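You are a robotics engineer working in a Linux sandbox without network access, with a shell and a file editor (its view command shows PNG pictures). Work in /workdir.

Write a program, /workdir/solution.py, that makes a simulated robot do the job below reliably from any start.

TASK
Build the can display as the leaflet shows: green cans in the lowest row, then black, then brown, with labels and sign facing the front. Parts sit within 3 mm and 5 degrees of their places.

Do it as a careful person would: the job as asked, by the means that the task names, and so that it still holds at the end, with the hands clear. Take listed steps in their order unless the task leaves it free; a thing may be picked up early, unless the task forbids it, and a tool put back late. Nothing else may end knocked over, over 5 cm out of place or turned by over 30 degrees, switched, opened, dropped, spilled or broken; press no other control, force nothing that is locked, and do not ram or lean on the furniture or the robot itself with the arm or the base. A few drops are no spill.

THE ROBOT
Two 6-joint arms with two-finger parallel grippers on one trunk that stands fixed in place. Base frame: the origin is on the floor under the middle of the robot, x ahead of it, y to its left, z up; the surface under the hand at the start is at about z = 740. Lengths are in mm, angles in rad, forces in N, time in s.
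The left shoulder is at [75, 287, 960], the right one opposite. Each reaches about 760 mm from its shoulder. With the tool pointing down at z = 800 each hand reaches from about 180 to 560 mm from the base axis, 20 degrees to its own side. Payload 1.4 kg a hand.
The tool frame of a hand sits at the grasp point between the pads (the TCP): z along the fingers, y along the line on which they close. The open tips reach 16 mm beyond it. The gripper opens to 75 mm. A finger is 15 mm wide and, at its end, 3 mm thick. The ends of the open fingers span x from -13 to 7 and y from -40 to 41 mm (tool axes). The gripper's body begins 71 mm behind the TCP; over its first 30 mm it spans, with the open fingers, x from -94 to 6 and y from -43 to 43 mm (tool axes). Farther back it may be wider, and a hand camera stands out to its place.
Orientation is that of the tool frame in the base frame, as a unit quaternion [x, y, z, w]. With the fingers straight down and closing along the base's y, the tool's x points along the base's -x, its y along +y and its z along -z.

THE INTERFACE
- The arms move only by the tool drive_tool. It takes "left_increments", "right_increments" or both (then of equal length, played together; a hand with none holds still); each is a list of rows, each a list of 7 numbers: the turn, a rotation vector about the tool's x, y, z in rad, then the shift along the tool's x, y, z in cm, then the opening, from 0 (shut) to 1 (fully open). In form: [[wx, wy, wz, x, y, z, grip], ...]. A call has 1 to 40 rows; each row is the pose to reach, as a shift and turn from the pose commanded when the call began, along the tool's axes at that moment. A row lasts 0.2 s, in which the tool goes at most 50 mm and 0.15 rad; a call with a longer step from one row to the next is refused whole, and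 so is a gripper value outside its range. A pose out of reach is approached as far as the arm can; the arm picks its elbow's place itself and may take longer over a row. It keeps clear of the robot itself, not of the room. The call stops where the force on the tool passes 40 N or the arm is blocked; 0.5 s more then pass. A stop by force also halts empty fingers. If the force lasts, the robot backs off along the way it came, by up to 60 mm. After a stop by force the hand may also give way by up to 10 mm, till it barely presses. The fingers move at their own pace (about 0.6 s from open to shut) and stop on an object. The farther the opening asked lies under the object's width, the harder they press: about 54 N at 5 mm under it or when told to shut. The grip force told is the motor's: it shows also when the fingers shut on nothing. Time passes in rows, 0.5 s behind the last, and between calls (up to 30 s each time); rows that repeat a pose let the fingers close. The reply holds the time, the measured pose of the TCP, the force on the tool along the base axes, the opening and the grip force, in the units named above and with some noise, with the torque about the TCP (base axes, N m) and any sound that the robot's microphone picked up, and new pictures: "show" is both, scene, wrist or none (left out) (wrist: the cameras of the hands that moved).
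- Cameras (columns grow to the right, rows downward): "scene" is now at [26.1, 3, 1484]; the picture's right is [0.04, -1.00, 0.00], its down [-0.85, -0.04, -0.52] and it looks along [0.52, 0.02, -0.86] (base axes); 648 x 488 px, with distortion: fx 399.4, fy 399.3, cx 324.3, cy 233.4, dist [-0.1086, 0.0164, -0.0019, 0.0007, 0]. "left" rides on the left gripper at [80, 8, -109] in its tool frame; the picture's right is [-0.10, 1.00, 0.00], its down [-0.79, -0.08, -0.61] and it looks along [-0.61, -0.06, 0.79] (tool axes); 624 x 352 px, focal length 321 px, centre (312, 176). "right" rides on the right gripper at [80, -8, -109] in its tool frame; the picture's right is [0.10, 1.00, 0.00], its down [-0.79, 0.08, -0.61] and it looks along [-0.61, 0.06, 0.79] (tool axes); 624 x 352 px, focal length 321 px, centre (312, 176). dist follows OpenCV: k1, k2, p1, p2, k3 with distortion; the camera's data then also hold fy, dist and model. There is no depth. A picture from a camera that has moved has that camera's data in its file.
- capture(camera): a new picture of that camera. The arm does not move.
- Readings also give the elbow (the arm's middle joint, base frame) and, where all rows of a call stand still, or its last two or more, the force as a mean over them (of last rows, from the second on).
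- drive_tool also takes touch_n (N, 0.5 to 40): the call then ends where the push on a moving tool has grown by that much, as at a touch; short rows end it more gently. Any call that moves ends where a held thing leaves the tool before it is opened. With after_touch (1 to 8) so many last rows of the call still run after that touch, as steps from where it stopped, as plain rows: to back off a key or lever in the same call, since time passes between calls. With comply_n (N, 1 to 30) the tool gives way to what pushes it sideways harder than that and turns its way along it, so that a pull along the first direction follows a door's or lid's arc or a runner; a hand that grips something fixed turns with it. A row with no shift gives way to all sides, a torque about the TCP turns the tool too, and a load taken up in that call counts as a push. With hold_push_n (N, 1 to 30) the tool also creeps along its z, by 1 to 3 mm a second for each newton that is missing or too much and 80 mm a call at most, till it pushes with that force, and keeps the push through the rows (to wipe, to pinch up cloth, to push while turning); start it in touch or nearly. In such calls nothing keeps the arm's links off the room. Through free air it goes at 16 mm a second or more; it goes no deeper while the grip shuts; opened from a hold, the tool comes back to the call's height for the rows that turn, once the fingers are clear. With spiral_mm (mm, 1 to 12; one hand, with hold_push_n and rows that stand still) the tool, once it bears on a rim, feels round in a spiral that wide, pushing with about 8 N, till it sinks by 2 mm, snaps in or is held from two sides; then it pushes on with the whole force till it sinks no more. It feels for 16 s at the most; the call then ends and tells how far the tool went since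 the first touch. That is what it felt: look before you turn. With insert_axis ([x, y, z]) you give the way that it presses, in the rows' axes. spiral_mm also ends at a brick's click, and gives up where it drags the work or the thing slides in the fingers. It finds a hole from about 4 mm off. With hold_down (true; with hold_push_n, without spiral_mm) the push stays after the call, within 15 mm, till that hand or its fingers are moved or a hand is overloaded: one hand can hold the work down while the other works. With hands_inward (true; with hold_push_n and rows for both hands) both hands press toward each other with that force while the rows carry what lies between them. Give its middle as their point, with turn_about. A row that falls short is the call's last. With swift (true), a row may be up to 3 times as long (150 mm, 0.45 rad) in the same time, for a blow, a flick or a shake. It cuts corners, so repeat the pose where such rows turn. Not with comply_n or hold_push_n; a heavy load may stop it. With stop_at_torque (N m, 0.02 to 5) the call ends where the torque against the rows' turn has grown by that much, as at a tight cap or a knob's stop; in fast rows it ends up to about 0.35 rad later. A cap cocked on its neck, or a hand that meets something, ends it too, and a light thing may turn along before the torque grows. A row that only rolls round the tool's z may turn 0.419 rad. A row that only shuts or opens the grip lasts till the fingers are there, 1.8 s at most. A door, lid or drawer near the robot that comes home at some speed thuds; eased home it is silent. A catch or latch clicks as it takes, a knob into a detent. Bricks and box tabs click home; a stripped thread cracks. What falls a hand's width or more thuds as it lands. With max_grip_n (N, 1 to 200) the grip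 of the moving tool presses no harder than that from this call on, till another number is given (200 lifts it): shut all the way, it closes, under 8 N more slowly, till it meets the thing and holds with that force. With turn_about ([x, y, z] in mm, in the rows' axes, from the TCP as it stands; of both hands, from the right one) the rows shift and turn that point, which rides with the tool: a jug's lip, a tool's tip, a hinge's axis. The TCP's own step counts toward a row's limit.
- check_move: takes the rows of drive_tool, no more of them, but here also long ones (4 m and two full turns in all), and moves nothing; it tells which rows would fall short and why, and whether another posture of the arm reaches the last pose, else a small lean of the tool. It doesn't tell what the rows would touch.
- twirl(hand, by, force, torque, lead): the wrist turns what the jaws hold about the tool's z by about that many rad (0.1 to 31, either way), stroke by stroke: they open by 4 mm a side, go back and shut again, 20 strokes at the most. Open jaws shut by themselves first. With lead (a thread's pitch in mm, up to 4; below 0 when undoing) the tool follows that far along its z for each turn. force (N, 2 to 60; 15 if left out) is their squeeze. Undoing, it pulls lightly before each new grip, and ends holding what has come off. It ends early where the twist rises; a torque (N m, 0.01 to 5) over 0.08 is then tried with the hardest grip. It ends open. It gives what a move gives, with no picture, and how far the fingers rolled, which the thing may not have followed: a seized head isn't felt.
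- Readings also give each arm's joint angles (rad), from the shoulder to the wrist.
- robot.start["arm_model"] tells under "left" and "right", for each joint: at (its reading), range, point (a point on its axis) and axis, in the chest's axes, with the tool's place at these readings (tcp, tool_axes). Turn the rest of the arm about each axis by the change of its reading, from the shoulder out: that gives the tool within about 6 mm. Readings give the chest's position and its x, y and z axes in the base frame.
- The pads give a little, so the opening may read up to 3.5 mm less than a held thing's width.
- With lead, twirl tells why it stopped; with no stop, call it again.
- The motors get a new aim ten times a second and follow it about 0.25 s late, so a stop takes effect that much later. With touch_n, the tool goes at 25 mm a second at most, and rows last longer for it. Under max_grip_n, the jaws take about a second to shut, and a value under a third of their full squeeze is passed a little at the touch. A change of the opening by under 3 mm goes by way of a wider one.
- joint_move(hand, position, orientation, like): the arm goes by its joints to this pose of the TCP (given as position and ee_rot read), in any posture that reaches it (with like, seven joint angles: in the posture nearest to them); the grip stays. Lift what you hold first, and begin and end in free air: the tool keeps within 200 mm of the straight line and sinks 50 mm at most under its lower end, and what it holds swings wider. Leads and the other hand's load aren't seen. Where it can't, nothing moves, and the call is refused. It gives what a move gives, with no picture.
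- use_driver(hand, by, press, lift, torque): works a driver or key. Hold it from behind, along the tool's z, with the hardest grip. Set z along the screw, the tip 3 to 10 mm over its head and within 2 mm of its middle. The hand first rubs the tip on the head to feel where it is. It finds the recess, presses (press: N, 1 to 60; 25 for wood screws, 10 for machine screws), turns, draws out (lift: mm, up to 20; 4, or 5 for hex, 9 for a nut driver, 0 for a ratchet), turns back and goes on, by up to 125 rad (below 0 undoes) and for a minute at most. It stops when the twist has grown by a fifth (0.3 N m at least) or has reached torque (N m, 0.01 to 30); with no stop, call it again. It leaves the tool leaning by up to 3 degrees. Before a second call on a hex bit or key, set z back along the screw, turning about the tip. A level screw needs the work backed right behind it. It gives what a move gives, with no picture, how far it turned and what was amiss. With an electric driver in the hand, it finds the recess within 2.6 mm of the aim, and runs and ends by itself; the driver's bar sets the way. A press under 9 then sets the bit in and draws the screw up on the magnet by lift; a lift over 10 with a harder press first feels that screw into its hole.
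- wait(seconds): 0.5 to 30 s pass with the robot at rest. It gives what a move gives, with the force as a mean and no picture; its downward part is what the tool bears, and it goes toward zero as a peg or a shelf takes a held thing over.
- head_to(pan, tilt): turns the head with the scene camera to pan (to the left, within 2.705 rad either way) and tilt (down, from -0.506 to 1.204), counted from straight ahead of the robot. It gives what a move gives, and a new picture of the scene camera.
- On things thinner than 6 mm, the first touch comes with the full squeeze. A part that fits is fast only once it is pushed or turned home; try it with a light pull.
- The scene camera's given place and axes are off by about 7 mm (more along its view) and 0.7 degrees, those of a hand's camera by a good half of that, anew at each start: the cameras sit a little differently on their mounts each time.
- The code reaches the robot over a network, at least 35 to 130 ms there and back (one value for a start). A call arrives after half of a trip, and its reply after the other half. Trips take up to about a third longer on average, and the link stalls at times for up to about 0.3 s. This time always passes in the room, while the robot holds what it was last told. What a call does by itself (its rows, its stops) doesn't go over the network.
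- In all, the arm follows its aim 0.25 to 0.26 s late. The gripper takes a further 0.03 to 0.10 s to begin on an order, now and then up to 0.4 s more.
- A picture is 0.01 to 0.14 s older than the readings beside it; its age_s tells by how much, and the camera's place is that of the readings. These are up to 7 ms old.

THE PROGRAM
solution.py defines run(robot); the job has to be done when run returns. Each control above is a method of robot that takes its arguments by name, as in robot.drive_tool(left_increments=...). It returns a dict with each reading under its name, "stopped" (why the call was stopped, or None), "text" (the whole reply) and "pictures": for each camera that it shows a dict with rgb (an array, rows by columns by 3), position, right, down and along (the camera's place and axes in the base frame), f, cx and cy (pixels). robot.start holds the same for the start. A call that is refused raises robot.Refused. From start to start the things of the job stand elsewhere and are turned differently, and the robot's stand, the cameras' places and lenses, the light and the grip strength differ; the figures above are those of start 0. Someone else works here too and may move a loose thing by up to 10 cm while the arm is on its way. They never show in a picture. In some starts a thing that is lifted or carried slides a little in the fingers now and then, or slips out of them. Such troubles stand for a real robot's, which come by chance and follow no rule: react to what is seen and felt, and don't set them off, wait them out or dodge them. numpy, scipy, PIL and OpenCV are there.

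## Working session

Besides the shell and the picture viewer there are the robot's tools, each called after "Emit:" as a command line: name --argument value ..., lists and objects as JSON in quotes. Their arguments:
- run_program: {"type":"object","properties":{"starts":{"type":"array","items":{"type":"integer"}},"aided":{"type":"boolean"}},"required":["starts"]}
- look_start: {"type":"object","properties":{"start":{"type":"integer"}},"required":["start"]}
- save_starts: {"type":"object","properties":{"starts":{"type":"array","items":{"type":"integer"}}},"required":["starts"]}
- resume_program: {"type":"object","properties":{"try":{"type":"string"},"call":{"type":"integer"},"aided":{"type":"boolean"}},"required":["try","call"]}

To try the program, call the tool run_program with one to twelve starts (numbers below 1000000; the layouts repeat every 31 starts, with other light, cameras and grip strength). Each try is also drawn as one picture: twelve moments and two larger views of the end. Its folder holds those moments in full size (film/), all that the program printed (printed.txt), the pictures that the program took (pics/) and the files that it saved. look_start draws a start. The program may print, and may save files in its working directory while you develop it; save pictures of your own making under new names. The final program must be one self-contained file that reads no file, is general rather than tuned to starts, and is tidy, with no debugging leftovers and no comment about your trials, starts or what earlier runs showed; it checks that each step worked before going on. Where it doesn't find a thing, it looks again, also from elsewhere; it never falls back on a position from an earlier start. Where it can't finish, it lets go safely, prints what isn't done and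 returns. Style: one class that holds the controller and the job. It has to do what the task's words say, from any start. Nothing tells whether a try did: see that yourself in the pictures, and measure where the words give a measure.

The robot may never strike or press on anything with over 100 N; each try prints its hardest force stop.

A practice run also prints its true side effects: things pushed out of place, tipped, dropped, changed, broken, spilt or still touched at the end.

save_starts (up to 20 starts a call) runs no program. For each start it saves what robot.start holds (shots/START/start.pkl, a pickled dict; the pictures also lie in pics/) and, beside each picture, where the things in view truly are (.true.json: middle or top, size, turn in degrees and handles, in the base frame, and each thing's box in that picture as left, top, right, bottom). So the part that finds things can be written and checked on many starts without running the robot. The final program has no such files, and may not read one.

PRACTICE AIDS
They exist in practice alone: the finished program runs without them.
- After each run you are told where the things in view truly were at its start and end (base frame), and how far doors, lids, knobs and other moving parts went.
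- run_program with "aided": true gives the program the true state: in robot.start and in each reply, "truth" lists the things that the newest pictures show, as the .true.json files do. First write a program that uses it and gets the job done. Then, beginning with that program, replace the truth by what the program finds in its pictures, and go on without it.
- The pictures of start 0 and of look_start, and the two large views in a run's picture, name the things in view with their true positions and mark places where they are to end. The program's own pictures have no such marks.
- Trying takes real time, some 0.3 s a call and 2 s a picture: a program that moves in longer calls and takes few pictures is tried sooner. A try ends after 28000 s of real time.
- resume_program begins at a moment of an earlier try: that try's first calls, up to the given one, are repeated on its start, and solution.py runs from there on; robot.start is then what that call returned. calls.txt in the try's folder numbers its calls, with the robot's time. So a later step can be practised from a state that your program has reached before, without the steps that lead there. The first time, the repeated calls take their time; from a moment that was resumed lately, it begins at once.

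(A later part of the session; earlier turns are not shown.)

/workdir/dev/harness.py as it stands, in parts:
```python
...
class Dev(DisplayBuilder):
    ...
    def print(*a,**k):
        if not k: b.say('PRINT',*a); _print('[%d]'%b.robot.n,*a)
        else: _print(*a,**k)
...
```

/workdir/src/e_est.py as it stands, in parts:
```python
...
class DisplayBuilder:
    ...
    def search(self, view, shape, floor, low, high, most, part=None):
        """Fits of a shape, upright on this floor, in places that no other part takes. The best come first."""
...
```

```bash
cd /workdir; . dev/s.sh; cat dev/s.sh; cat dev/harness.py; s 039_start54 296 470 200
```

```text
s () 
{ 
    sed 's/  */ /g; s/\.0,/,/g; s/\.0\]/]/g' runs/$1/log.txt | awk -v a=$2 -v b=$3 '{n=substr($1,2)+0} n>=a&&n<=b' | cut -c1-${4:-190}
}


# ======== dev harness
import zlib, pickle, time, traceback, os
np.set_printoptions(precision=1,suppress=True,linewidth=200)
NAMES={'display base':'base','stepped side':'side','three-well shelf':'long row','two-well shelf':'short row','header sign':'sign'}
T0=time.time(); WALL={}
class Proxy:
    def __init__(s,r,n=0): s.r=r; s.start=r.start; s.Refused=r.Refused; s.n=n; s.t=0; s.truth={}; s.last=None; s.say=lambda *a:0
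    def __getattr__(s,k):
        f=getattr(s.r,k)
        def g(**a):
            if time.time()-T0>60*globals().get('LIMIT',75): raise OSError('dev limit')
            t0=time.time(); r=f(**a); WALL[k]=WALL.get(k,0)+time.time()-t0; s.n+=1; s.t=r.get('t',s.t); s.last=r
            if r.get('truth'): s.truth=r['truth']
            odd=[l for l in r['text'].split('\n') if not l.startswith(('t:','left_','right_','chest','head pan','truth','left joints allow','right joints allow')) and l.strip()]
            if odd and k!='capture' and hasattr(s,'say'): s.say('TEXT',' | '.join(odd)[:400])
            return r
        return g
def tparts(T):
    return [(NAMES.get(t['name'],'can'),t) for t in T if t['name'] in NAMES or 'slim' in t['name']]
def nm(p): return '%s%d'%(p.shape.kind[:4],p.number)
class Dev(DisplayBuilder):
    lv=0; fits=[]
    def say(s,*a): print('[%d %.0fs]'%(s.robot.n,s.robot.t),*a,file=s.logf,flush=True)
    def snap(s):
        d={k:v for k,v in vars(s).items() if k not in('robot','logf','fits','wk','tr')}; pickle.dump(d,open('snap_%d.pkl'%s.robot.n,'wb'))
    def fit_part(s,v,p,*a):
        f=super().fit_part(v,p,*a)
        if f: s.fits.append((p,f))
        return f
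    def look(s,c):
        s.fits=[]; d=pickle.dumps({k:v for k,v in vars(s).items() if k not in('robot','logf','fits','wk','tr')}); v=super().look(c)
        p=dict(s.robot.last['pictures'][c.name]); p['rgb']=cv2.imencode('.png',p['rgb'])[1]; pickle.dump((zlib.compress(d,1),c.name,p,s.robot.truth),open('look_%d.pkl'%s.robot.n,'wb'))
        L={p.number:(p,f) for p,f in s.fits}
        held=[h.held for h in s.hands if h.held is not None]
        if globals().get('LOOKS') or v.missed or any(p.number not in v.seen and c is not s.head for p in held): s.say('  look',c.name,len(v.seen),'seen;',*['%s%s%.2f/%.2f/%.0f'%(nm(p),':' if f.good else '*',f.share,f.lead,f.surprise) for p,f in L.values() if not f.good or p in held])
        vars(v).pop('solids',None); im=np.clip(v.image*np.where(v.mask,1,.6)[...,None],0,255).astype(np.uint8)[:,:,::-1]; k=1.5
        im=cv2.resize(im,None,fx=k,fy=k,interpolation=cv2.INTER_CUBIC); C=s.where(v)
        for p in s.parts:
            if p.lost: continue
            t=s.where(p); e=s.visible_edges(v,C,p.shape,t,p); col=(0,255,0) if p.number in v.seen else (0,0,255) if p.number in v.missed else (255,0,255)
            for u in project(v,apply(inverse(C)@t,e[:,0])): cv2.circle(im,tuple(np.round(((u+.5)*k-.5)*16).astype(int)),11,col,-1,cv2.LINE_AA,4)
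        im=im[::-1,::-1].copy() if v.parent is not None else im; cv2.putText(im,str(s.robot.n),(5,25),0,.8,(0,255,255),2)
        cv2.imwrite('v%04d.jpg'%s.robot.n,im,[1,88]); return v
    def truth_of(s,p):
        c=[t for k,t in tparts(s.robot.truth) if k==p.shape.kind]
        if not c: return None
        w=apply(s.where(p),p.shape.boxes.reshape(-1,3)); w=(w.min(0)+w.max(0))/2; t=min(c,key=lambda t:norm(w-t['centre']))
        return t if norm(w-t['centre'])<60 else None
    def tell(s,p):
        t=s.truth_of(p); w=s.where(p)
        return '%s est %s yaw %.1f tilt %.1f'%(nm(p),w[:3,3],yaw_of(w)/RAD,tilt_of(w)/RAD)+('' if t is None else ' TRUE %s %s %s z%s'%(t['centre'],t['yaw'],t['tilt'],t['foot_top_z']))
    def persist(s,step,*a):
        s.snap(); (step==s.fill or step==s.set_base) and s.say('STEP',a[0].name if a else step.__name__); super().persist(step,*a)
    def free_hands(s):
        s.snap(); super().free_hands()
    def reach_for(s,h,p,g):
        G=GRASPS[p.shape.kind]; s.say(' reach',h.name,s.tell(p),'grasp',g,G.tools[g][:3,3],'tilt %.0f'%(180-tilt_of(G.tools[g])/RAD))
        super().reach_for(h,p,g); v=offset(G.tools[g],s.relation(p,h)[0]); s.say('  shut %.1f off'%h.opening,v[:3],v[3:]/RAD)
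    def line_up(s,h,tool,toe,w,height=0.):
        n=s.robot.n; r=super().line_up(h,tool,toe,w,height); v=offset(tool@toe,s.links(h,r[0])[6]@toe)
        if height: s.say('   lined',s.robot.n-n,v[:3],v[3:]/RAD,s.tell(h.held or s.base).partition('TRUE')[2])
        return r
    def work_in(s,h,pl,stray):
        s.tr=[]; s.wk=(h,pl); s.pressed=False
        try: r=super().work_in(h,pl,stray)
        finally: s.wk=None
        s.say('  work',r,*s.tr,s.tell(h.held).partition('TRUE')[2]); return r
    wk=None
    def toe(s):
        h,pl=s.wk; w=WAYS_IN[pl.kind]; t=inverse(pl.pose)@s.relation(pl.parent,h.held)[0]
        return '(%.1f %.1f %.1f|%.0f %.0f %.0f)'%(*(apply(t,w.toe)-w.toe),*offset(shift(),t)[3:]/RAD)
    def press(s,*a):
        super().press(*a); s.pressed=True
    def watch(s,h,*c):
        super().watch(h,*c)
        if s.wk and s.pressed: s.tr.append(s.toe())
    def take_post(s,h,p):
        t=time.process_time(); super().take_post(h,p); s.say('  post',(s.where(h)@h.mount)[:3,3]-s.where(p)[:3,3],'cpu %.1f'%(time.process_time()-t))
    def miss(s,p,pl):
        m=super().miss(p,pl)
        s.say('  miss %s %.1f %.1f %.1f'%(nm(p),*m),*s.off(p,pl)); return m
    def off(s,p,pl,at=np.eye(4)):
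        v=offset(at,inverse(pl.pose)@s.relation(pl.parent,p)[0]); return v[:3],v[3:]/RAD,s.tell(p).partition('TRUE')[2]
    def let_go(s,h):
        p=h.held; super().let_go(h); s.say(' let go',s.tell(p))
    def inspect(s):
        s.snap(); s.say('INSPECT'); r=super().inspect(); s.say('INSPECTED',r); return r
    def lay_flat(s,p,w):
        super().lay_flat(p,w)
        if s.dr and globals().get('VERB'): s.say('     ',s.tell(p))
    def shunt(s,p,spot): s.say(' shunt',nm(p),spot[:2,3],'%.0f tilt %.0f'%(yaw_of(spot)/RAD,tilt_of(spot)/RAD)); super().shunt(p,spot)
    def insert(s,h,pl):
        s.pl=pl; s.snap(); s.say(' insert',pl.name); D=globals().get('DROPS',{})
        for k in [k for k in D if pl.name.startswith(k)]: s.park(s.other(h)); arm_drop(s,D.pop(k))
        super().insert(h,pl)
    def locate(s,p):
        s.say(' locate',nm(p),s.where(p)[:3,3]); super().locate(p); s.say(' located',s.tell(p),'top %.2f'%p.top)
    def find_fallen(s,o,c,p,near,reach):
        r=super().find_fallen(o,c,p,near,reach); s.say('  hint',apply(near,p.shape.middle),'-> %.2f'%r[0],apply(r[1],p.shape.middle),'tilt %.0f'%(tilt_of(r[1])/RAD)); return r
    def stand_up(s,p): s.say(' stand up',s.tell(p),'top %.2f'%p.top); super().stand_up(p)
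    def drag(s,h,g,way):
        s.snap(); s.say(' drag',len(way),way[-1][:2,3],'%.0f'%(yaw_of(way[-1])/RAD)); s.dr=(s.relation(s.base,h)[0],way); super().drag(h,g,way); s.dr=None; s.say(' dragged',s.tell(s.base))
    dr=None
    def drive(s,h,aims,grips=None):
        super().drive(h,aims,grips)
        if globals().get('VERB'): s.say('    J',np.round(h.joints,3).tolist(),'aim',np.round(h.aim,3).tolist(),h.command[:3,3],s.robot.last[h.name+'_contact_force'],s.robot.last[h.name+'_moment'])
        if s.dr and grips is None and globals().get('VERB'):
            t=s.where(h)@inverse(s.dr[0]); fr=link_frames(h.arm,h.joints); ax,pv=joint_axes(h.arm,fr); J=np.c_[np.cross(ax,fr[6,:3,3]-pv),ax]
            w=np.linalg.solve(J,(h.joints-h.aim-h.lags[h.way,range(6)])*STIFFNESS)
            s.say('   at',t[:3,3],'yaw %.1f tilt %.1f open %.1f'%(yaw_of(t)/RAD,tilt_of(t)/RAD,h.opening),'F',w[:3],'M',w[3:].round(-1))
    def explore(s):
        super().explore(); s.say('surveyed',len(s.parts),'room %.0f %.0f'%(s.room.front,s.room.left),*['%s:%.2f'%(nm(p),p.front) for p in s.parts if p.front],*[s.colour_of(p) for p in s.of_kind('can')])
_print=print
def start_dev(robot,snap=None):
    global print
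    if snap:
        b=Dev.__new__(Dev); vars(b).update(pickle.load(open('/workdir/runs/%s/snap_%d.pkl'%snap,'rb'))); b.robot=Proxy(robot,snap[1])
        vars(b).setdefault('backdrop',None); vars(b).setdefault('setbacks',0); vars(b).setdefault('shyness',0.)
        for p in b.parts: p.shape=SHAPES[p.shape.kind]; vars(p).setdefault('fallen',False); vars(p).setdefault('top',FREE)
        for old,new in zip(b.places,make_places()): old.pose=new.pose
    else: b=Dev(Proxy(robot))
    b.logf=open('log.txt','w'); b.robot.say=b.say
    def print(*a,**k):
        if not k: b.say('PRINT',*a); _print('[%d]'%b.robot.n,*a)
        else: _print(*a,**k)
    return b
def run(robot):
    b=start_dev(robot,globals().get('SNAP'))
    try: main(b)
    except Exception: b.say(traceback.format_exc()); _print(traceback.format_exc()[-150:])
    b.snap(); _print('wall %.0f cpu %.0f'%(time.time()-T0,time.process_time()),{k:round(v) for k,v in WALL.items()},'calls',b.robot.n,'t',b.robot.t,'placed',sum(p.part is not None for p in b.places))
def arm_drop(b,row):
    """the next long move with a held part lets go at this row"""
    r=b.robot; f=Proxy.__getattr__(r,'drive_tool')
    def g(**a):
        (k,rows),=a.items(); h=b.left if k[0]=='l' else b.right
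        if h.held is None or len(rows)<12: return f(**a)
        del r.drive_tool; n=min(row,len(rows)-1); rows=[x[:6]+[min(1,(h.width+9)/75) if i>=n-2 else x[6]] for i,x in enumerate(rows[:n+1])]
        rows+=[rows[-1]]*3
        if h.held.shape.pale: up=h.command[2,:3]*2; rows+=[rows[-1][:3]+(np.array(rows[-1][3:6])+up*j).tolist()+rows[-1][6:] for j in (1,2,2)]
        t=h.command@nudge(np.r_[np.array(rows[-1][3:6])*10,rows[-1][:3]])
        b.take_readings(f(**{k:rows+[rows[-1][:6]+[0]]*2})); h.command=t; h.aim=solve_arm(h.arm,shift(*-h.arm.root)@t)[0]
        b.say('DROPPED',nm(h.held),b.where(h.held)[:3,3]); raise RuntimeError('dropped')
    r.drive_tool=g
[303 583s] lined 8 [-0.5 0.7 0.2] [-0.2 -0. 0.6] [429, 40, 890] -93.0 9 z[858, 922]
[308 589s] lined 3 [-0.7 0.4 -0.1] [-1. 0.3 -0.4] [428, 40, 890] -94.0 9 z[858, 922]
[310 594s] look left 11 seen; side4*0.31/1.00/10 can9:0.60/1.00/1
[311 594s] work False (5.3 1.5 4.7|0 -1 -1) [426, 36, 879] -94.0 1 z[851, 907]
[317 606s] lined 2 [-1.1 0.3 -0.1] [-0.6 0.7 0.4] [428, 41, 890] -93.0 9 z[857, 922]
[319 606s] lined 0 [-1.2 0.3 -0.1] [-1.4 0.7 0.5] [428, 41, 890] -93.0 9 z[857, 922]
[322 613s] work False (3.7 2.4 4.8|1 -1 -0) [427, 37, 879] -94.0 1 z[851, 907]
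[330 627s] lined 4 [-0.6 0.3 -0.1] [-0.4 0.6 -0.4] [428, 40, 891] -94.0 10 z[858, 923]
[333 630s] lined 1 [-0.1 0.5 -0. ] [-1.2 0.3 -0.8] [428, 39, 891] -93.0 9 z[858, 923]
[336 636s] work False (4.4 1.4 5.0|1 -1 0) [427, 37, 879] -92.0 1 z[850, 907]
[341 645s] lined 1 [ 1.3 -0.4 0.2] [-0.1 0.3 -0.3] [428, 39, 886] -94.0 9 z[854, 918]
[343 645s] lined 0 [ 0.7 -0.5 0.1] [-0.7 0.2 -0.3] [428, 39, 886] -94.0 9 z[854, 918]
[346 652s] miss can9 3.3 3.9 0.3 [3.3 0.5 3. ] [-2.1 -0.5 -0.3] [428, 37, 879] -93.0 1 z[850, 908]
[346 652s] work False (3.3 0.4 3.2|-2 -1 -0) [428, 37, 879] -93.0 1 z[850, 908]
[350 666s] post [-173.6 279.9 234.6] cpu 0.2
[358 677s] lined 6 [0.8 0. 0.1] [ 0.5 -0.4 -0.4] [425, 40, 889] -93.0 8 z[857, 921]
[360 677s] lined 0 [ 0.3 -0.1 0. ] [ 0.6 -0.6 0.6] [425, 40, 889] -93.0 8 z[857, 921]
[363 684s] miss can9 1.8 0.5 0.1 [-1.7 -0.4 0.2] [ 0.7 0. -0.1] [425, 42, 874] -93.0 0 z[846, 902]
[363 684s] work True (-1.7 -0.5 0.1|1 0 -0) [425, 42, 874] -93.0 0 z[846, 902]
[365 689s] let go can9 est [435.9 41.6 845.9] yaw -92.4 tilt 0.7 TRUE [425, 40, 874] -93.0 0 z[846, 902]
[367 689s] miss can9 1.4 1.2 1.0 [-0.8 -1.1 1. ] [ 0.4 0.3 -1. ] [425, 40, 874] -93.0 0 z[846, 902]
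[367 689s] STEP brown can 2 of the top row
[368 689s] look scene 5 seen; can14*0.16/1.00/0 can13*0.23/0.07/20 can11*0.11/1.00/5 side4*0.50/1.00/4
[371 702s] reach right can11 est [ 533.4 -439.9 740. ] yaw -123.5 tilt 0.0 TRUE [521, -437, 768] -125.0 0 z[740, 796] grasp 57 [ 0. 0. 38.] tilt 30
[377 714s] shut 51.9 off [1.4 0.4 1.4] [-0.2 0.2 -0.3]
[380 718s] look right 2 seen; can11*0.75/0.00/3
[380 718s] insert brown can 2 of the top row
[382 731s] post [-231.7 235.6 235.5] cpu 0.3
[385 735s] lined 1 [ 0.5 -0. 0.1] [-0.1 0.3 0.3] [425, -42, 887] -93.0 9 z[855, 919]
[388 739s] lined 1 [-0.3 0.4 -0.1] [-0.3 0.6 0.3] [425, -41, 887] -93.0 9 z[856, 919]
[390 744s] look left 11 seen; sign6*0.42/1.00/1 side4*0.15/1.00/3 can11:0.85/1.00/2
[391 744s] work False (3.0 4.0 5.0|1 -1 -1) [426, -42, 879] -93.0 1 z[850, 908]
[401 763s] lined 6 [-0.5 0.4 -0.1] [-0.3 0.5 0.3] [425, -40, 887] -93.0 9 z[855, 919]
[404 766s] lined 1 [ 0.9 -0.3 0.1] [-1.2 0.2 0.1] [425, -40, 887] -93.0 9 z[855, 919]
[407 771s] work False (4.0 5.2 5.5|2 -1 0) [427, -44, 879] -93.0 2 z[849, 908]
[415 786s] lined 4 [ 0.2 -0.9 0.1] [-0.1 0.3 -0.2] [425, -41, 888] -93.0 9 z[857, 920]
[417 786s] lined 0 [ 0.2 -0.1 0. ] [-0.4 0.3 -0.3] [426, -41, 889] -93.0 9 z[857, 920]
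[419 793s] look left 9 seen; sign6*0.44/1.00/0 side4*0.19/1.00/0 can9*0.43/1.00/3 can11:0.82/1.00/1
[420 793s] look right 5 seen; can11:0.72/1.00/6 side5*0.33/1.00/16
[420 793s] work False (6.0 4.2 5.1|1 -1 -1) [427, -44, 879] -94.0 1 z[850, 908]
[429 810s] lined 5 [-0.5 0.3 -0. ] [ 0. -0. -0.2] [428, -39, 890] -93.0 9 z[858, 922]
[436 820s] lined 5 [ 0.1 0.3 -0. ] [ 0.1 -0.1 -1. ] [427, -40, 890] -94.0 9 z[858, 922]
[438 825s] look left 9 seen; sign6*0.48/1.00/0 side4*0.22/1.00/0 can11:0.85/1.00/0 can9*0.35/1.00/0
[439 825s] look right 4 seen; can11:0.75/1.00/3 sign6*0.48/1.00/9 side5*0.20/1.00/8
[439 825s] work False (5.4 3.5 5.6|1 -1 -1) [427, -42, 879] -93.0 1 z[851, 908]
[443 839s] post [-231.5 236.9 235.4] cpu 0.4
[446 844s] lined 1 [0.5 0.3 0. ] [ 0.1 -0.1 0.1] [426, -41, 888] -93.0 9 z[856, 920]
[451 850s] lined 3 [ 0.1 0.6 -0.1] [-0.6 0.3 -0.1] [424, -40, 888] -93.0 9 z[856, 920]
[453 856s] look left 10 seen; sign6*0.45/1.00/1 side4*0.29/1.00/15 can11:0.81/1.00/0
[454 856s] work False (7.4 1.8 5.4|1 -1 -0) [425, -46, 879] -93.0 1 z[850, 907]
[464 874s] lined 6 [-0.8 0.3 -0.1] [0.1 0.2 0.4] [426, -40, 889] -93.0 9 z[857, 921]
[466 874s] lined 0 [-0.2 0.7 -0.1] [0.3 0.2 0.3] [426, -40, 889] -93.0 9 z[857, 921]
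[468 880s] look left 8 seen; sign6*0.48/1.00/1 side4*0.18/1.00/1 can9*0.41/1.00/0 can11:0.86/1.00/2 side5*0.48/1.00/1
[469 880s] look right 5 seen; can11:0.76/1.00/2 side5*0.13/1.00/16
[469 880s] work False (3.7 4.5 5.1|1 -1 -1) [427, -41, 880] -93.0 1 z[851, 908]
```

```bash
cd /workdir; cat src/c_shapes.py | head -120; cat src/b_arm.py
```

```text
# ------------------------------------------------------------------ the parts
# A part's origin is the middle of its underside. Its front is -y; a side's low step is at -x.

BASE_TOP, SLOT_X, SLOT_HALF, SLOT_DEPTH = 25.0, 115.0, 105.5, 14.0
STEPS = ((-75.0, 28.0), (-13.0, 58.0), (49.0, 88.0))
POST_X, POST_TOP, POST_NOTCH, SIGN_NOTCH = 93.0, 175.0, 15.0, 8.0
SHELF_TOP, WELL_DEPTH, PEG_HEIGHT = 12.0, 5.0, 16.3
WELLS = {'long row': (-75.0, 0.0, 75.0), 'short row': (-40.0, 40.0)}
CAN_RADIUS, CAN_TOP = 26.5, 56.0
ROW_COLOURS = ('green', 'black', 'brown')
STANDING = spin(X, np.pi / 2)
NONE = np.zeros(3)


def edge(a, b, faces, darker=NONE, step=4.0):
    """Samples of an edge: point, direction, the normals of its two faces, and the darker way."""
    a, b = np.array(a, float), np.array(b, float)
    count = max(1, round(norm(b - a) / step))
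    samples = np.tile(np.array([a, unit(b - a), *faces, darker], float), (count, 1, 1))
    samples[:, 0] += np.outer((np.arange(count) + 0.5) / count, b - a)
    return samples


def ring(x, z, radius, count, darker=0.0):
    """The rim of a round hole in a level face."""
    out = spin(Z, np.arange(count) * 2 * np.pi / count)[:, :3, X]
    return np.stack([(x, 0, z) + radius * out, np.cross(EZ, out), EZ + 0 * out, -out, -darker * out], axis=1)


def rectangle(x0, x1, y0, y1):
    return [(x0, y0), (x1, y0), (x1, y1), (x0, y1)]


def sides_of(outline):
    corners = np.c_[outline, np.zeros(len(outline))]
    ends = np.roll(corners, -1, axis=0)
    normals = unit(np.cross(ends - corners, EZ))
    return zip(corners, ends, normals, np.roll(normals, 1, axis=0))


def prism(outline, low, high, step=4.0):
    edges = []
    for a, b, normal, before in sides_of(outline):
        edges += [edge(a + high * EZ, b + high * EZ, (EZ, normal), step=step),
                  edge(a + low * EZ, b + low * EZ, (-EZ, normal), step=step),
                  edge(a + low * EZ, a + high * EZ, (before, normal), step=step)]
    return np.vstack(edges)


def dark_patch(outline, height):
    return np.vstack([edge(a + height * EZ, b + height * EZ, (EZ, NONE), -normal)
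                      for a, b, normal, _ in sides_of(outline)])


def make_shape(kind, edges, boxes, kg, **more):
    """Boxes are (low corner, high corner). Marks are points of the front that are greener than plain."""
    boxes = np.array(boxes, float)
    corners = np.array([corner for box in boxes for corner in product(*box.T)])
    shape = Record(kind=kind, edges=edges, boxes=boxes, kg=kg, pegs=(), slits=(), marks=None, round=False,
                   middle=corners.mean(axis=0), hull=np.vstack([corners, edges[::4, 0]]), symmetric=False, pale=False)
    vars(shape).update(more)
    return shape


def front_marks(half, y, heights):
    return np.array([(x, y, z) for x in np.linspace(-half, half, 21) for z in heights])


def base_shape():
    slots = [dark_patch(rectangle(x - 5, x + 5, -SLOT_HALF, SLOT_HALF), BASE_TOP) for x in (-SLOT_X, SLOT_X)]
    edges = np.vstack([prism(rectangle(-135, 135, -120, 120), 0, BASE_TOP, 5), *slots])
    return make_shape('base', edges, [((-135, -120, 0), (135, 120, BASE_TOP))], 1.0,
                      marks=front_marks(85, -120, (10, 12.5, 15)), plain=-0.14, print_size=8, symmetric=True,
                      slits=[(x, y, BASE_TOP) for x in (-SLOT_X, SLOT_X) for y in range(-90, 91, 20)])


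def side_shape():
    outline = [(-105, 0), (105, 0), (105, 175), (96.25, 175), (96.25, 160), (89.75, 160), (89.75, 175),
               (81, 175), (81, 88), (19, 88), (19, 58), (-43, 58), (-43, 28), (-105, 28)]
    boxes = [((x, -4.5, 0), (105, 4.5, z)) for x, z in ((-105, 28), (-43, 58), (19, 88), (81, 175))]
    shape = make_shape('side', prism(outline, -4.5, 4.5, 3.5) @ STANDING[:3, :3].T, boxes, 0.08,
                       pegs=[(x, z, PEG_HEIGHT, 3.8) for x, z in STEPS], middle=np.array([33.0, 0, 49]), pale=True)
    shape.hull = np.vstack([shape.hull, [(x, 0, z + PEG_HEIGHT) for x, z in STEPS]])
    return shape


def shelf_shape(kind):
    edges = [prism(rectangle(-128, 128, -30, 30), 0, SHELF_TOP, 5)]
    edges += [ring(x, SHELF_TOP, 27.3, 36) for x in WELLS[kind]]
    edges += [ring(x, SHELF_TOP, 4.1, 10, darker=1.0) for x in (-SLOT_X, SLOT_X)]
    return make_shape(kind, np.vstack(edges), [((-128, -30, 0), (128, 30, SHELF_TOP))], 0.09, symmetric=True)


def sign_shape():
    outline = [(-128, 0), (-120.5, 0), (-120.5, 8), (-109.5, 8), (-109.5, 0), (109.5, 0), (109.5, 8),
               (120.5, 8), (120.5, 0), (128, 0), (128, 60), (-128, 60)]
    edges = np.vstack([prism(outline, -2.5, 2.5, 3.5), dark_patch(rectangle(-104.5, 104.5, 9.5, 53.5), 2.5)])
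    return make_shape('sign', edges @ STANDING[:3, :3].T, [((-128, -2.5, 0), (128, 2.5, 60))], 0.05,
                      marks=front_marks(95, -2.5, (15, 22, 48)), plain=0.05, print_size=40, symmetric=True, pale=True)


def can_shape():
    rim = ring(0, CAN_TOP - 1, CAN_RADIUS, 40)
    box = ((-CAN_RADIUS, -CAN_RADIUS, 0), (CAN_RADIUS, CAN_RADIUS, CAN_TOP))
    hull = np.vstack([rim[::3, 0] * (1, 1, 0) + z * EZ for z in (0, CAN_TOP / 2, CAN_TOP)])
    return make_shape('can', rim, [box], 0.13, round=True, hull=hull)


def finger_edges(opening):
    """The outline of both fingers in the tool's frame, as the hand's own camera sees it."""
    edges = []
    for side in (1, -1):
        for a, b, darker in (((5, -0.15, TIP), (-5.6, -0.15, TIP), -EZ),
                             ((-5.6, -0.15, TIP), (-42.8, 1, -30), EY),
                             ((8.5, 1.3, TIP), (9, 6.2, -13.8), -EY),
                             ((9, 6.2, -13.8), (9.3, 21, -50), -EY)):
            a, b = (np.array([a, b]) + EY * opening / 2) * (1, side, 1)
            edges.append(edge(a, b, (EX, NONE), darker * (1, side, 1), 2.0))


# ------------------------------------------------------------------ the arms

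JOINTS = [0, 1, 3, 4, 5, 6]
JOINT_AXES = (Z, Y, Y, Y, X, Z)
LINK_MASSES = ((1, (132, 0, 0), 1.4), (2, (126, 0, 0), 1.0), (3, (0, 0, -74), 0.45),
               (4, (0, 0, -35), 0.4), (6, (-40, 0, -90), 0.65))
STIFFNESS = np.array([80, 80, 80, 5, 5, 5]) * 1000.0
FRICTION_LAG = np.array([[9, 27, 22, 22, 15, 15], [-9, -19, -22, -20, -16, -15]]) / 1000
SCATTER = np.array([2.0, 0.0, 5.0, 3.0, 3.0, 2.5]) / 1000
SHOULDER, STILL = 1, 2
WRIST_LEAD = 0.8
LEAST_BEND = 0.12
FULL_OPENING = 75.0
TIP = 15.5
DOWN = spin(Y, np.pi)

# Balls (x, y, z, radius) that fill a finger, with y counted from its pad, and the rest of a hand.
FINGER_BALLS = np.array([
    (4.5, 1, 14.5, 1), (-4.5, 1, 14.5, 1), (5, 2, 7, 2), (-3, 2, 7, 2), (-10, 2, 7, 2),
    (5, 2.5, -2, 2.5), (-6, 2.5, -2, 2.5), (-17, 2.5, -2, 2.5), (5, 3.5, -14, 3.5),
    (-6, 3.5, -14, 3.5), (-16, 3.5, -14, 3.5), (-26, 3.5, -14, 3.5), (2, 7, -32, 7),
    (-18, 7, -32, 7), (-38, 7, -32, 7), (-2, 11, -54, 11), (-26, 11, -54, 11), (-52, 11, -54, 11),
    (-21.5, 2, -8, 3), (-33, 2, -22, 3.5), (-40.5, 2, -31, 3.5), (-47.5, 3, -41, 4.5), (-56.5, 3, -52, 4.5)])
PALM_BALLS = np.array(
    [(x, y, -86, 17) for x in (-9, -33, -56, -79) for y in (-33, -11, 11, 33)]
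    + [(-45, 0, z, 36) for z in (-125, -165)]
    + [(87, 0, -117, 25), (50, 0, -135, 12), (20, 0, -140, 12)])
FINGERS = 2 * len(FINGER_BALLS)


def arm_geometry(start, name):
    """The arm as a chain of plain turns and shifts, from the model that the robot tells."""
    model = start['arm_model'][name]
    at, limits, point, axis = (np.array(model[key], float)[JOINTS] for key in ('at', 'range', 'point', 'axis'))
    outward = np.cross(axis[1], EZ)
    outward *= np.sign(outward @ (point[1] - point[0]))
    heading = np.arctan2(outward[1], outward[0])
    plane = inverse(shift(*point[0]) @ spin(Z, heading))
    p, a = apply(plane, point), axis @ plane[:3, :3].T
    sign = np.sign([a[0, Z], a[1, Y], a[2, Y], a[3, Y], a[4, X], a[5, Z]])
    a = a * sign[:, None]
    pitch = [np.arctan2(-v[Z], v[X]) for v in (p[2] - p[1], p[3] - p[2], a[4])]
    angles = np.array([heading, *np.diff(pitch, prepend=0), -np.arcsin(a[5, Y]), at[5] * sign[5]])
    drop = (p[4] - p[3]) @ np.cross(a[4], EY)
    links = [shift(), shift(p[1, X], 0, p[1, Z]), shift(norm(p[2] - p[1])), shift(norm(p[3] - p[2])),
             shift(z=drop), shift(), shift()]
    arm = Record(root=point[0] + start['chest position'], sign=sign, zero=angles - at * sign,
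                 limits=limits, links=links)
    limits[2] = np.sort((np.maximum(limits[2] * sign[2] + arm.zero[2], LEAST_BEND) - arm.zero[2]) * sign[2])
    tool = pose(np.array(model['tcp']) - point[0], Rotation.from_matrix(np.transpose(model['tool_axes'])).as_matrix())
    links[6] = inverse(link_frames(arm, at)[5]) @ tool
    return arm


def link_frames(arm, joints):
    """The frames of the six links and of the tool, seen from the arm's root."""
    angles = joints * arm.sign + arm.zero
    frames, t = [], np.eye(4)
    for i, axis in enumerate(JOINT_AXES):
        t = t @ arm.links[i] @ spin(axis, angles[..., i])
        frames.append(t)
    return np.stack(frames + [t @ arm.links[6]], axis=-3)


def solve_arm(arm, tool):
    """The joints that give these tool poses, and how far (rad) the elbow is from stretched."""
    wrist = tool @ inverse(arm.links[6])
    x, y, z = np.moveaxis(wrist[..., :3, 3], -1, 0)
    heading = np.arctan2(y, x)
    r = spin(Z, -heading) @ wrist
    pitch = np.arctan2(r[..., 0, 2], r[..., 2, 2])
    upper, fore, drop = arm.links[2][X, 3], arm.links[3][X, 3], arm.links[4][Z, 3]
    out = np.hypot(x, y) - arm.links[1][X, 3] - drop * np.sin(pitch)
    up = z - arm.links[1][Z, 3] - drop * np.cos(pitch)
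    elbow = np.arccos(np.clip((out ** 2 + up ** 2 - upper ** 2 - fore ** 2) / (2 * upper * fore), -1, 1))
    shoulder = -np.arctan2(up, out) - np.arctan2(fore * np.sin(elbow), upper + fore * np.cos(elbow))
    angles = np.stack([heading, shoulder, elbow, pitch - shoulder - elbow,
                       -np.arcsin(np.clip(r[..., 1, 2], -1, 1)), np.arctan2(r[..., 1, 0], r[..., 1, 1])], axis=-1)
    middle = arm.limits.mean(axis=1)
    return middle + wrap((angles - arm.zero) * arm.sign - middle), elbow


def joint_axes(arm, frames):
    """The directions of the six joint axes and a point on each."""
    axes = np.stack([frames[..., i, :3, axis] for i, axis in enumerate(JOINT_AXES)], axis=-2)
    return axes * arm.sign[:, None], frames[..., :6, :3, 3]


def torques(arm, frames, link, point, force):
    """The joint torques (N mm) of a force that acts on this point of a link."""
    axes, pivots = joint_axes(arm, frames)
    where = apply(frames[..., link, :, :], [point])
    return (axes * np.cross(where - pivots, force)).sum(axis=-1) * (np.arange(6) <= link)


def error_terms(arm, joints, lag):
    """What a joint's true angle may differ by from its reading: a constant, flex, sag and play."""
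    frames = link_frames(arm, joints)
    weight = sum(torques(arm, frames, link, point, -9.81 * kg * EZ) for link, point, kg in LINK_MASSES)
    lag = lag * np.ones_like(joints)
    return np.stack([np.ones_like(lag), lag, weight / 1000, np.tanh(lag / 0.01)], axis=-2)


def arm_balls(frames, opening):
    """Centres and radii of balls that fill the arm: the fingers first, the upper arm last."""
    hand = np.vstack([FINGER_BALLS, FINGER_BALLS * (1, -1, 1, 1), PALM_BALLS])
    groups = ((6, hand), (3, np.array([(20, 0, -70, 40), (0, 0, 0, 42)])),
              (2, np.array([(x, 0, 0, 42) for x in range(0, 250, 50)])),
              (1, np.array([(x, 0, 0, 45) for x in (150, 200)])))
    centres = np.concatenate([apply(frames[..., link, :, :], balls[:, :3]) for link, balls in groups], axis=-2)
    half = np.asarray(opening)[..., None, None] / 2 * frames[..., 6, None, :3, Y]
    centres[..., :FINGERS, :] += half * np.repeat([1, -1], FINGERS // 2)[:, None]
    return centres, np.concatenate([balls[:, 3] for _, balls in groups])
```

```bash
cd /workdir; cat > dev/st.py <<'E'
import sys,re,glob,collections
import numpy as np
rows=collections.defaultdict(list)
for run in sys.argv[1:]:
  for f in sorted(glob.glob(f'runs/{run}_*/log.txt')):
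    cur=None
    for l in open(f):
        m=re.search(r' reach (\w+) .* grasp (\d+) .* tilt (-?\d+)',l)
        if m: g=m.groups()
        m=re.search(r' insert (.*)',l)
        if m: cur=[f.split('/')[1],g,[]]; rows[m.group(1)].append(cur)
        m=re.search(r' work (True|False) (.*)',l)
        if m and cur: cur[2].append((m.group(1)=='True',re.findall(r'\(([^)]*)\)',m.group(2))))
for k,v in rows.items():
    print(k,[len(c[2]) for c in v])
for k,v in rows.items():
    if 'can' in k:
        for c in v:
            if len(c[2])>2: print(k,c[0],c[1],[t[1][-1].split('|')[0] for t in c[2] if t[1]])
E
python dev/st.py 036 037 038 039
```

```text
left side [1, 1, 1, 1, 1, 1, 1, 1, 1, 1, 1, 1, 1, 1, 1, 1, 1, 1, 1, 1, 1, 1, 1, 1, 1, 1, 1, 1, 1]
right side [0, 0, 0, 0, 0, 1, 0, 1, 2, 0, 1, 1, 1, 1, 1, 1, 1, 1, 1, 1, 1, 1, 1, 1, 1, 1, 1, 1, 1, 1, 1]
lowest shelf [1, 1, 1, 1, 1, 1, 1, 1, 1, 1, 1, 1, 0, 1, 1, 1, 1, 1, 1, 1, 1, 1, 1, 1, 1]
middle shelf [0, 1, 0, 1, 0, 1, 0, 1, 1, 1, 0, 2, 1, 1, 1, 1, 1, 2, 1, 1, 1, 1, 1, 1, 1, 1, 1, 1, 1]
top shelf [1, 1, 1, 1, 1, 1, 1, 1, 1, 1, 1, 1, 1, 1, 1, 1, 1, 1, 1, 1, 0, 1, 1, 1, 1]
sign [1, 1, 1, 1, 1, 1, 1, 2, 1, 1, 2, 2, 3, 1, 1, 2, 2, 1, 2, 1, 1, 1, 1, 1]
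brown can 1 of the top row [1, 1, 8, 1, 1, 1, 2, 1, 1, 1, 1, 1, 1, 1, 4, 2, 0, 0, 1, 1, 1, 5, 1, 1, 1, 1, 1]
brown can 2 of the top row [0, 0, 0, 0, 1, 1, 1, 6, 1, 1, 1, 1, 1, 1, 6, 1, 1, 1, 1, 12, 1, 1, 1, 1, 1, 1]
black can 1 of the middle row [1, 1, 1, 1, 1, 1, 1, 1, 1, 1, 1, 1, 2, 2, 1, 1, 2, 1, 0, 1, 1, 1, 1]
black can 2 of the middle row [1, 1, 1, 1, 1, 1, 1, 1, 12, 2, 1, 1, 1, 1, 1, 1, 4, 1, 1, 2, 1, 1, 1, 1]
black can 3 of the middle row [1, 5, 1, 1, 1, 1, 1, 1, 1, 1, 2, 1, 1, 1, 1, 1, 0, 1, 1]
green can 1 of the lowest row [1, 1, 2, 1, 1, 1, 1, 1, 1, 1, 1, 1, 1, 1, 1, 1, 1, 1, 1, 1, 1]
green can 2 of the lowest row [1, 1, 1, 1, 1, 1, 1, 1, 1, 1, 1, 1, 1, 1, 1, 1, 1, 1, 1]
green can 3 of the lowest row [1, 1, 1, 1, 1, 1, 1, 1, 1, 2, 1, 2, 1, 1, 1, 1, 1, 1]
brown can 1 of the top row 037_start7 ('right', '57', '30') ['3.7 2.6 5.8', '-2.6 1.1 4.9', '0.7 2.0 4.8', '4.1 4.7 6.5', '5.7 3.0 6.1', '-0.9 3.1 5.6', '2.3 4.0 5.3', '-0.2 -0.9 0.9']
brown can 1 of the top row 039_start50 ('right', '57', '30') ['3.6 2.2 5.4', '-2.3 2.8 5.6', '1.9 -2.1 4.0', '-1.0 2.3 0.5']
brown can 1 of the top row 039_start54 ('right', '57', '30') ['5.3 1.5 4.7', '3.7 2.4 4.8', '4.4 1.4 5.0', '3.3 0.4 3.2', '-1.7 -0.5 0.1']
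brown can 2 of the top row 038_start39 ('right', '63', '30') ['8.4 3.1 6.2', '6.0 2.0 5.1', '9.4 0.2 5.6', '-0.4 6.1 4.0', '-0.0 4.4 4.3', '0.8 -0.5 1.4']
brown can 2 of the top row 039_start42 ('right', '57', '30') ['6.4 3.2 5.4', '4.8 2.2 5.6', '1.5 2.6 5.5', '4.8 3.2 6.0', '-1.1 5.4 5.6', '0.4 -0.6 1.1']
brown can 2 of the top row 039_start54 ('right', '57', '30') ['3.0 4.0 5.0', '4.0 5.2 5.5', '6.0 4.2 5.1', '5.4 3.5 5.6', '7.4 1.8 5.4', '3.7 4.5 5.1', '0.3 3.3 5.9', '2.7 1.9 5.6', '3.5 2.7 5.1', '4.6 1.7 5.2', '5.0 2.0 5.2', '6.8 5.0 6.1']
black can 2 of the middle row 039_start41 ('right', '273', '30') ['-10.0 -9.7 9.3', '1.3 5.9 5.7', '-5.3 5.8 5.2', '17.1 -12.7 4.2', '14.9 -12.2 7.2', '12.9 -11.6 7.4', '23.9 -14.2 9.0', '20.0 -14.2 9.4', '19.1 -12.6 9.3', '17.3 -13.3 8.7', '12.5 -12.9 7.1', '16.4 -13.0 7.1']
black can 2 of the middle row 039_start54 ('right', '57', '30') ['-17.2 5.1 37.5', '-15.9 -4.9 32.5', '-19.7 -0.7 32.7', '-1.2 2.0 0.1']
black can 3 of the middle row 038_start34 ('right', '277', '10') ['2.6 0.6 5.7', '1.0 -0.7 4.7', '0.4 -0.4 4.1', '0.9 -0.6 3.8', '1.3 -1.3 2.7']
```

```bash
cd /workdir; cat dev/mk.sh; cat src/g_plan.py; ls runs/039_start54/snap_* | tr '\n' ' '
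```

```text
#!/bin/bash
# usage: mk.sh 'python code defining main(b) [and SNAP]'
cd /workdir; { cat src/*.py dev/harness.py; echo "$1"; } > solution.py; python3 -m py_compile solution.py

    # ---- planning: grasps, free spots and the base's way

    def loose(self, *kinds):
        return [part for part in self.of_kind(*kinds) if part.place is None and not part.lost]

    def grasp_costs(self, hand, part, t, among=None, solids=None, placing=False):
        """What each grasp of a part costs with the part at t; infinite if the hand cannot take it."""
        grasps = GRASPS[part.shape.kind]
        costs = np.full(len(grasps.costs), np.inf)
        chosen = np.arange(len(costs)) if among is None else np.flatnonzero(np.isfinite(among))
        tools = t @ grasps.tools[chosen]
        if placing:
            carried = t @ np.array([[over_place(part.shape.kind)], [WAYS_IN[part.shape.kind].touch], [shift()]]) @ grasps.tools[chosen]
        else:
            carried = [shift(z=LIFT) @ tools]
        joints, leeway = self.joints_for(hand, np.array([tools, backed(tools, HOVER / 2), backed(tools), *carried]))
        leeway = leeway.min(axis=0) - part.shape.round * (np.abs(tools[:, Z, Y]) > 0.2)
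        chosen, joints, leeway = chosen[leeway > 0.02], joints[:, leeway > 0.02], leeway[leeway > 0.02]
        if len(chosen):
            opened = np.minimum(grasps.openings, grasps.widths + 12) if placing else grasps.openings
            openings = np.array([opened] * 3 + [grasps.widths] * len(carried))
            centres, radii = arm_balls(self.links(hand, joints), openings[:, chosen])
            gaps = distances(centres, self.obstacles(part) if solids is None else solids)
            own = distances(centres[:3, :, FINGERS:], solids_of(part.shape.boxes, t, part.shape.round))
            gaps[:3, :, FINGERS:] = np.minimum(gaps[:3, :, FINGERS:], own)
            gaps[..., FINGERS:] = np.minimum(gaps, centres[..., Z] - TABLE)[..., FINGERS:] - 3
            gaps = (gaps - radii).min(axis=(0, 2))
            strain = 0.12 / (leeway + 0.04) + 18 / np.maximum(gaps, 1) + 0.5 * np.abs(joints[0, :, 4] - np.pi / 2) ** 2
            whim = self.random.exponential(0.3 * self.setbacks, len(chosen))
            costs[chosen] = np.where(gaps > 1.5, grasps.costs[chosen] + strain + whim, np.inf)
        return costs

    def plan(self, part, goals, for_good):
        """The cheapest way to take a part straight to one of the goals: (cost, hand, grasp, goal)."""
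        best = (np.inf, None, None, None)
        for hand in self.hands:
            here = self.grasp_costs(hand, part, self.where(part))
            if for_good:
                here[GRASPS[part.shape.kind].costs >= WEB_COST] = np.inf
            for goal in goals:
                total = here + self.grasp_costs(hand, part, goal, here, placing=for_good)
                if total.min() < best[0]:
                    best = (total.min(), hand, total.argmin(), goal)
        return best

    def free_spots(self, part, zone, lying=False):
        """Poses where a part would rest clear of the others and of a zone. A panel stays in its groove or lies on the base."""
        here, count = self.where(part), 30000
        if self.in_groove(part):
            return np.array([self.where(self.room) @ part.home @ shift(x) for x in range(-60, 61, 10)])
        spots = spin(Z, self.random.uniform(-np.pi, np.pi, count))
        if part.shape.pale:
            spots[:, :3, 3] = apply(self.where(self.base), self.random.normal((0, 0, BASE_TOP + 4.5), (30, 30, 0), (count, 3)))
            spots, zone = spots @ spin(X, self.random.choice((-0.5, 0.5), count) * np.pi) @ shift(*-part.shape.middle), []
        else:
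            spots[:, :3, 3] = self.random.uniform((240, -480, TABLE), (680, 560, TABLE), (count, 3))
            near = self.random.normal(0, (60, 40, 0.3), (count * 2 // 3, 3)) * self.random.uniform(0.2, 1.5, (count * 2 // 3, 1))
            spots[:len(near), :2, 3] = here[:2, 3] + near[:, :2]
            if not part.shape.round:
                spots[:len(near), :2, :2] = spin(Z, yaw_of(here) + near[:, 2])[:, :2, :2]
        if lying:
            spots = spots @ shift(z=CAN_RADIUS) @ STANDING
        grid = FLOOR_PLAN + 10 * EZ
        others = self.solids([other for other in self.known(*STOCK) if other is not part and other is not self.base])
        space = np.min([distances(grid, others + self.in_room(self.room.rest)) - (26 if part.shape.round else 18),
                        distances(grid, zone) - 3, distances(grid, self.in_room(self.room.solids)) - 4,
                        apply(inverse(self.where(self.room)), grid)[..., X] - self.room.front - 8], axis=0)
        for point in part.shape.hull:
            spots = spots[space[cells_of(apply(spots, [point])[:, 0])] > 0]
        return spots

    def find_spot(self, part, zone, goals=None, lying=False):
        """A free spot that a part can be taken to, and from which it can go on to a goal if any are given."""
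        grasps, start = GRASPS[part.shape.kind], self.where(part)
        here = [self.grasp_costs(hand, part, start) for hand in self.hands]
        there = [np.min([self.grasp_costs(hand, part, goal, placing=True) for goal in goals], axis=0) if goals
                 else np.zeros_like(grasps.costs) for hand in self.hands]
        slanting = np.abs(grasps.tools[:, Z, Z] + 0.7) < 0.1
        there = np.where(slanting if lying or part.top < 0 else grasps.costs < WEB_COST, there, np.inf)
        if np.isinf(here).all() or np.isinf(there).all():
            return np.inf, None
        spots = self.free_spots(part, zone, lying)
        if lying:
            fingers = self.random.choice(grasps.tools[np.isfinite(here).any(axis=0), :3, Z], len(spots))
            spots = spots @ spin(Z, np.arctan2(-fingers[:, X], -fingers[:, Y]))
        moved = norm(spots[:, :3, 3] - start[:3, 3]) + (0 if part.shape.round else 60) * norm(spots[:, :3, X] - start[:3, X])
        reach = np.min([norm(spots[:, :2, 3] - hand.arm.root[:2]) for hand in self.hands], axis=0)
        effort = (moved + 3 * np.maximum(reach - 450, 0)) / 100
        order = np.argsort(effort + self.random.exponential(0.3, len(spots)))
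        solids, found = self.obstacles(part), []
        for i in np.concatenate([order[:20], order[20:400:10], order[400::max(len(order) // (300 if part.fallen else 40), 1)]]):
            costs = [self.grasp_costs(hand, part, spots[i], np.minimum(a, b), solids) for hand, a, b in zip(self.hands, here, there)]
            total = np.min(np.add(here, costs)) + np.min(there + costs) + effort[i]
            if np.isfinite(total):
                found.append((total, spots[i]))
            if len(found) == 8:
                break
        return min(found, key=lambda entry: entry[0], default=(np.inf, None))

    def in_zone(self, zone):
        return [part for part in self.loose('long row', 'short row', 'can')
                if distances(apply(self.where(part), part.shape.hull), zone).min() < 0]

    def plan_clearing(self, zone):
        """The moves, as (part, spot), that empty a zone, or None."""
        waiting, moves = self.in_zone(zone), []
        real = [(part, part.pose) for part in waiting]
        while waiting:
            found = ((part, self.find_spot(part, zone)[1]) for part in waiting)
            part, spot = next(((part, spot) for part, spot in found if spot is not None), (None, None))
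            if part is None:
                break
            part.pose = spot
            waiting.remove(part)
            moves.append((part, spot))
        for part, t in real:
            part.pose = t
        return None if waiting else moves

    def zone_for(self, part):
        """The room that a hand needs to take a part that others hem in."""
        solids, best = self.obstacles(*self.loose('long row', 'short row', 'can')), (np.inf, None)
        for hand in self.hands:
            costs = self.grasp_costs(hand, part, self.where(part), solids=solids)
            for grasp in np.argsort(costs)[:min(30, np.isfinite(costs).sum())]:
                tool = self.where(part) @ GRASPS[part.shape.kind].tools[grasp]
                zone = solids_of([((-45, -48, -70), (10, 48, TIP)), ((55, -30, -150), (118, 30, -88))], tool)
                best = min(best, (costs[grasp] + 5 * len(self.in_zone(zone)), zone), key=lambda entry: entry[0])
        return best[1]

    def base_ways(self, margin):
        """Ways, as lists of poses, on which the base can slide to its place and face the robot."""
        base = self.base
        fixed = self.obstacles(base, *self.of_kind('long row', 'short row'))
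        start = self.where(base)
        (x0, y0), yaw = start[:2, 3], yaw_of(start)

        def gap(poses):
            return distances(apply(np.array(poses), base.shape.hull), fixed).min()

        def rightmost(x, yaws, least):
            return next((y for y in np.arange(BASE_SPOT[Y], 330, 3.0) if gap([flat(x, y, a) for a in yaws]) > least), None)

        near = max(BASE_SPOT[X], apply(self.where(self.room), (self.room.front, 100, TABLE))[X] + 122)
        end, turn = rightmost(near, [FACING], 16), wrap(FACING - yaw)
        ways = []
        for turn in [turn] + [turn - np.sign(turn) * 2 * np.pi] * int(abs(turn) > 2.7):
            for x in near + np.array([0, 40, 80, 120]):
                y = rightmost(x, yaw + turn * np.linspace(0, 1, 25), margin)
                for first in ([], [(x0, y, yaw)], [(x, y0, yaw)]) if None not in (y, end) else ():
                    stops = np.array([(x0, y0, yaw), *first, (x, y, yaw), (x, y, yaw + turn), (near, end, yaw + turn)])
                    way = [flat(*stop) for a, b in zip(stops, stops[1:])
                           for stop in np.linspace(a, b, int(norm((b - a) * (1, 1, 170)) / 12 + 1.8))[1:]]
                    if way and gap(way) > min(gap([start]) - 2, margin - 3, 12):
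                        ways.append(way)
                        break
        return ways, None if end is None else flat(near, end, FACING)

    def plan_stroke(self, way):
        """The hand and grasp that take the base farthest along a way, and how many poses that is."""
        base = self.base
        solids, best = self.obstacles(base) + solids_of(TRUNK[:1], shift(33 + self.shyness)), (-np.inf, None, None, 0)
        for hand in self.hands:
            alive = worst = self.grasp_costs(hand, base, self.where(base), solids=solids)
            last = None
            for count, t in enumerate(way, 1):
                rolls = self.joints_for(hand, t @ GRASPS['base'].tools)[0][:, 5]
                alive = self.grasp_costs(hand, base, t, alive, solids)
                alive[(np.abs(rolls) > 1.85) | (np.abs(rolls - (rolls if last is None else last)) > 1)] = np.inf
                worst, last = np.maximum(worst, alive), rolls
                if np.isinf(worst).all():
                    break
                merit = count - 2 * worst.min() + 8 * (count == len(way))
                best = max(best, (merit, hand, worst.argmin(), count), key=lambda entry: entry[0])
        return best[1:]
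runs/039_start54/snap_0.pkl runs/039_start54/snap_113.pkl runs/039_start54/snap_123.pkl runs/039_start54/snap_13.pkl runs/039_start54/snap_143.pkl runs/039_start54/snap_152.pkl runs/039_start54/snap_17.pkl runs/039_start54/snap_171.pkl runs/039_start54/snap_191.pkl runs/039_start54/snap_202.pkl runs/039_start54/snap_22.pkl runs/039_start54/snap_221.pkl runs/039_start54/snap_233.pkl runs/039_start54/snap_26.pkl runs/039_start54/snap_273.pkl runs/039_start54/snap_291.pkl runs/039_start54/snap_367.pkl runs/039_start54/snap_380.pkl runs/039_start54/snap_40.pkl runs/039_start54/snap_5.pkl runs/039_start54/snap_51.pkl runs/039_start54/snap_52.pkl runs/039_start54/snap_572.pkl runs/039_start54/snap_592.pkl runs/039_start54/snap_607.pkl runs/039_start54/snap_618.pkl runs/039_start54/snap_63.pkl runs/039_start54/snap_674.pkl runs/039_start54/snap_689.pkl runs/039_start54/snap_793.pkl runs/039_start54/snap_817.pkl runs/039_start54/snap_82.pkl runs/039_start54/snap_830.pkl runs/039_start54/snap_833.pkl runs/039_start54/snap_838.pkl runs/039_start54/snap_845.pkl runs/039_start54/snap_846.pkl runs/039_start54/snap_853.pkl runs/039_start54/snap_876.pkl runs/039_start54/snap_9.pkl runs/039_start54/snap_907.pkl runs/039_start54/snap_929.pkl runs/039_start54/snap_94.pkl runs/039_start54/snap_940.pkl runs/039_start54/snap_944.pkl runs/039_start54/snap_953.pkl runs/039_start54/snap_955.pkl runs/039_start54/snap_959.pkl 
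```

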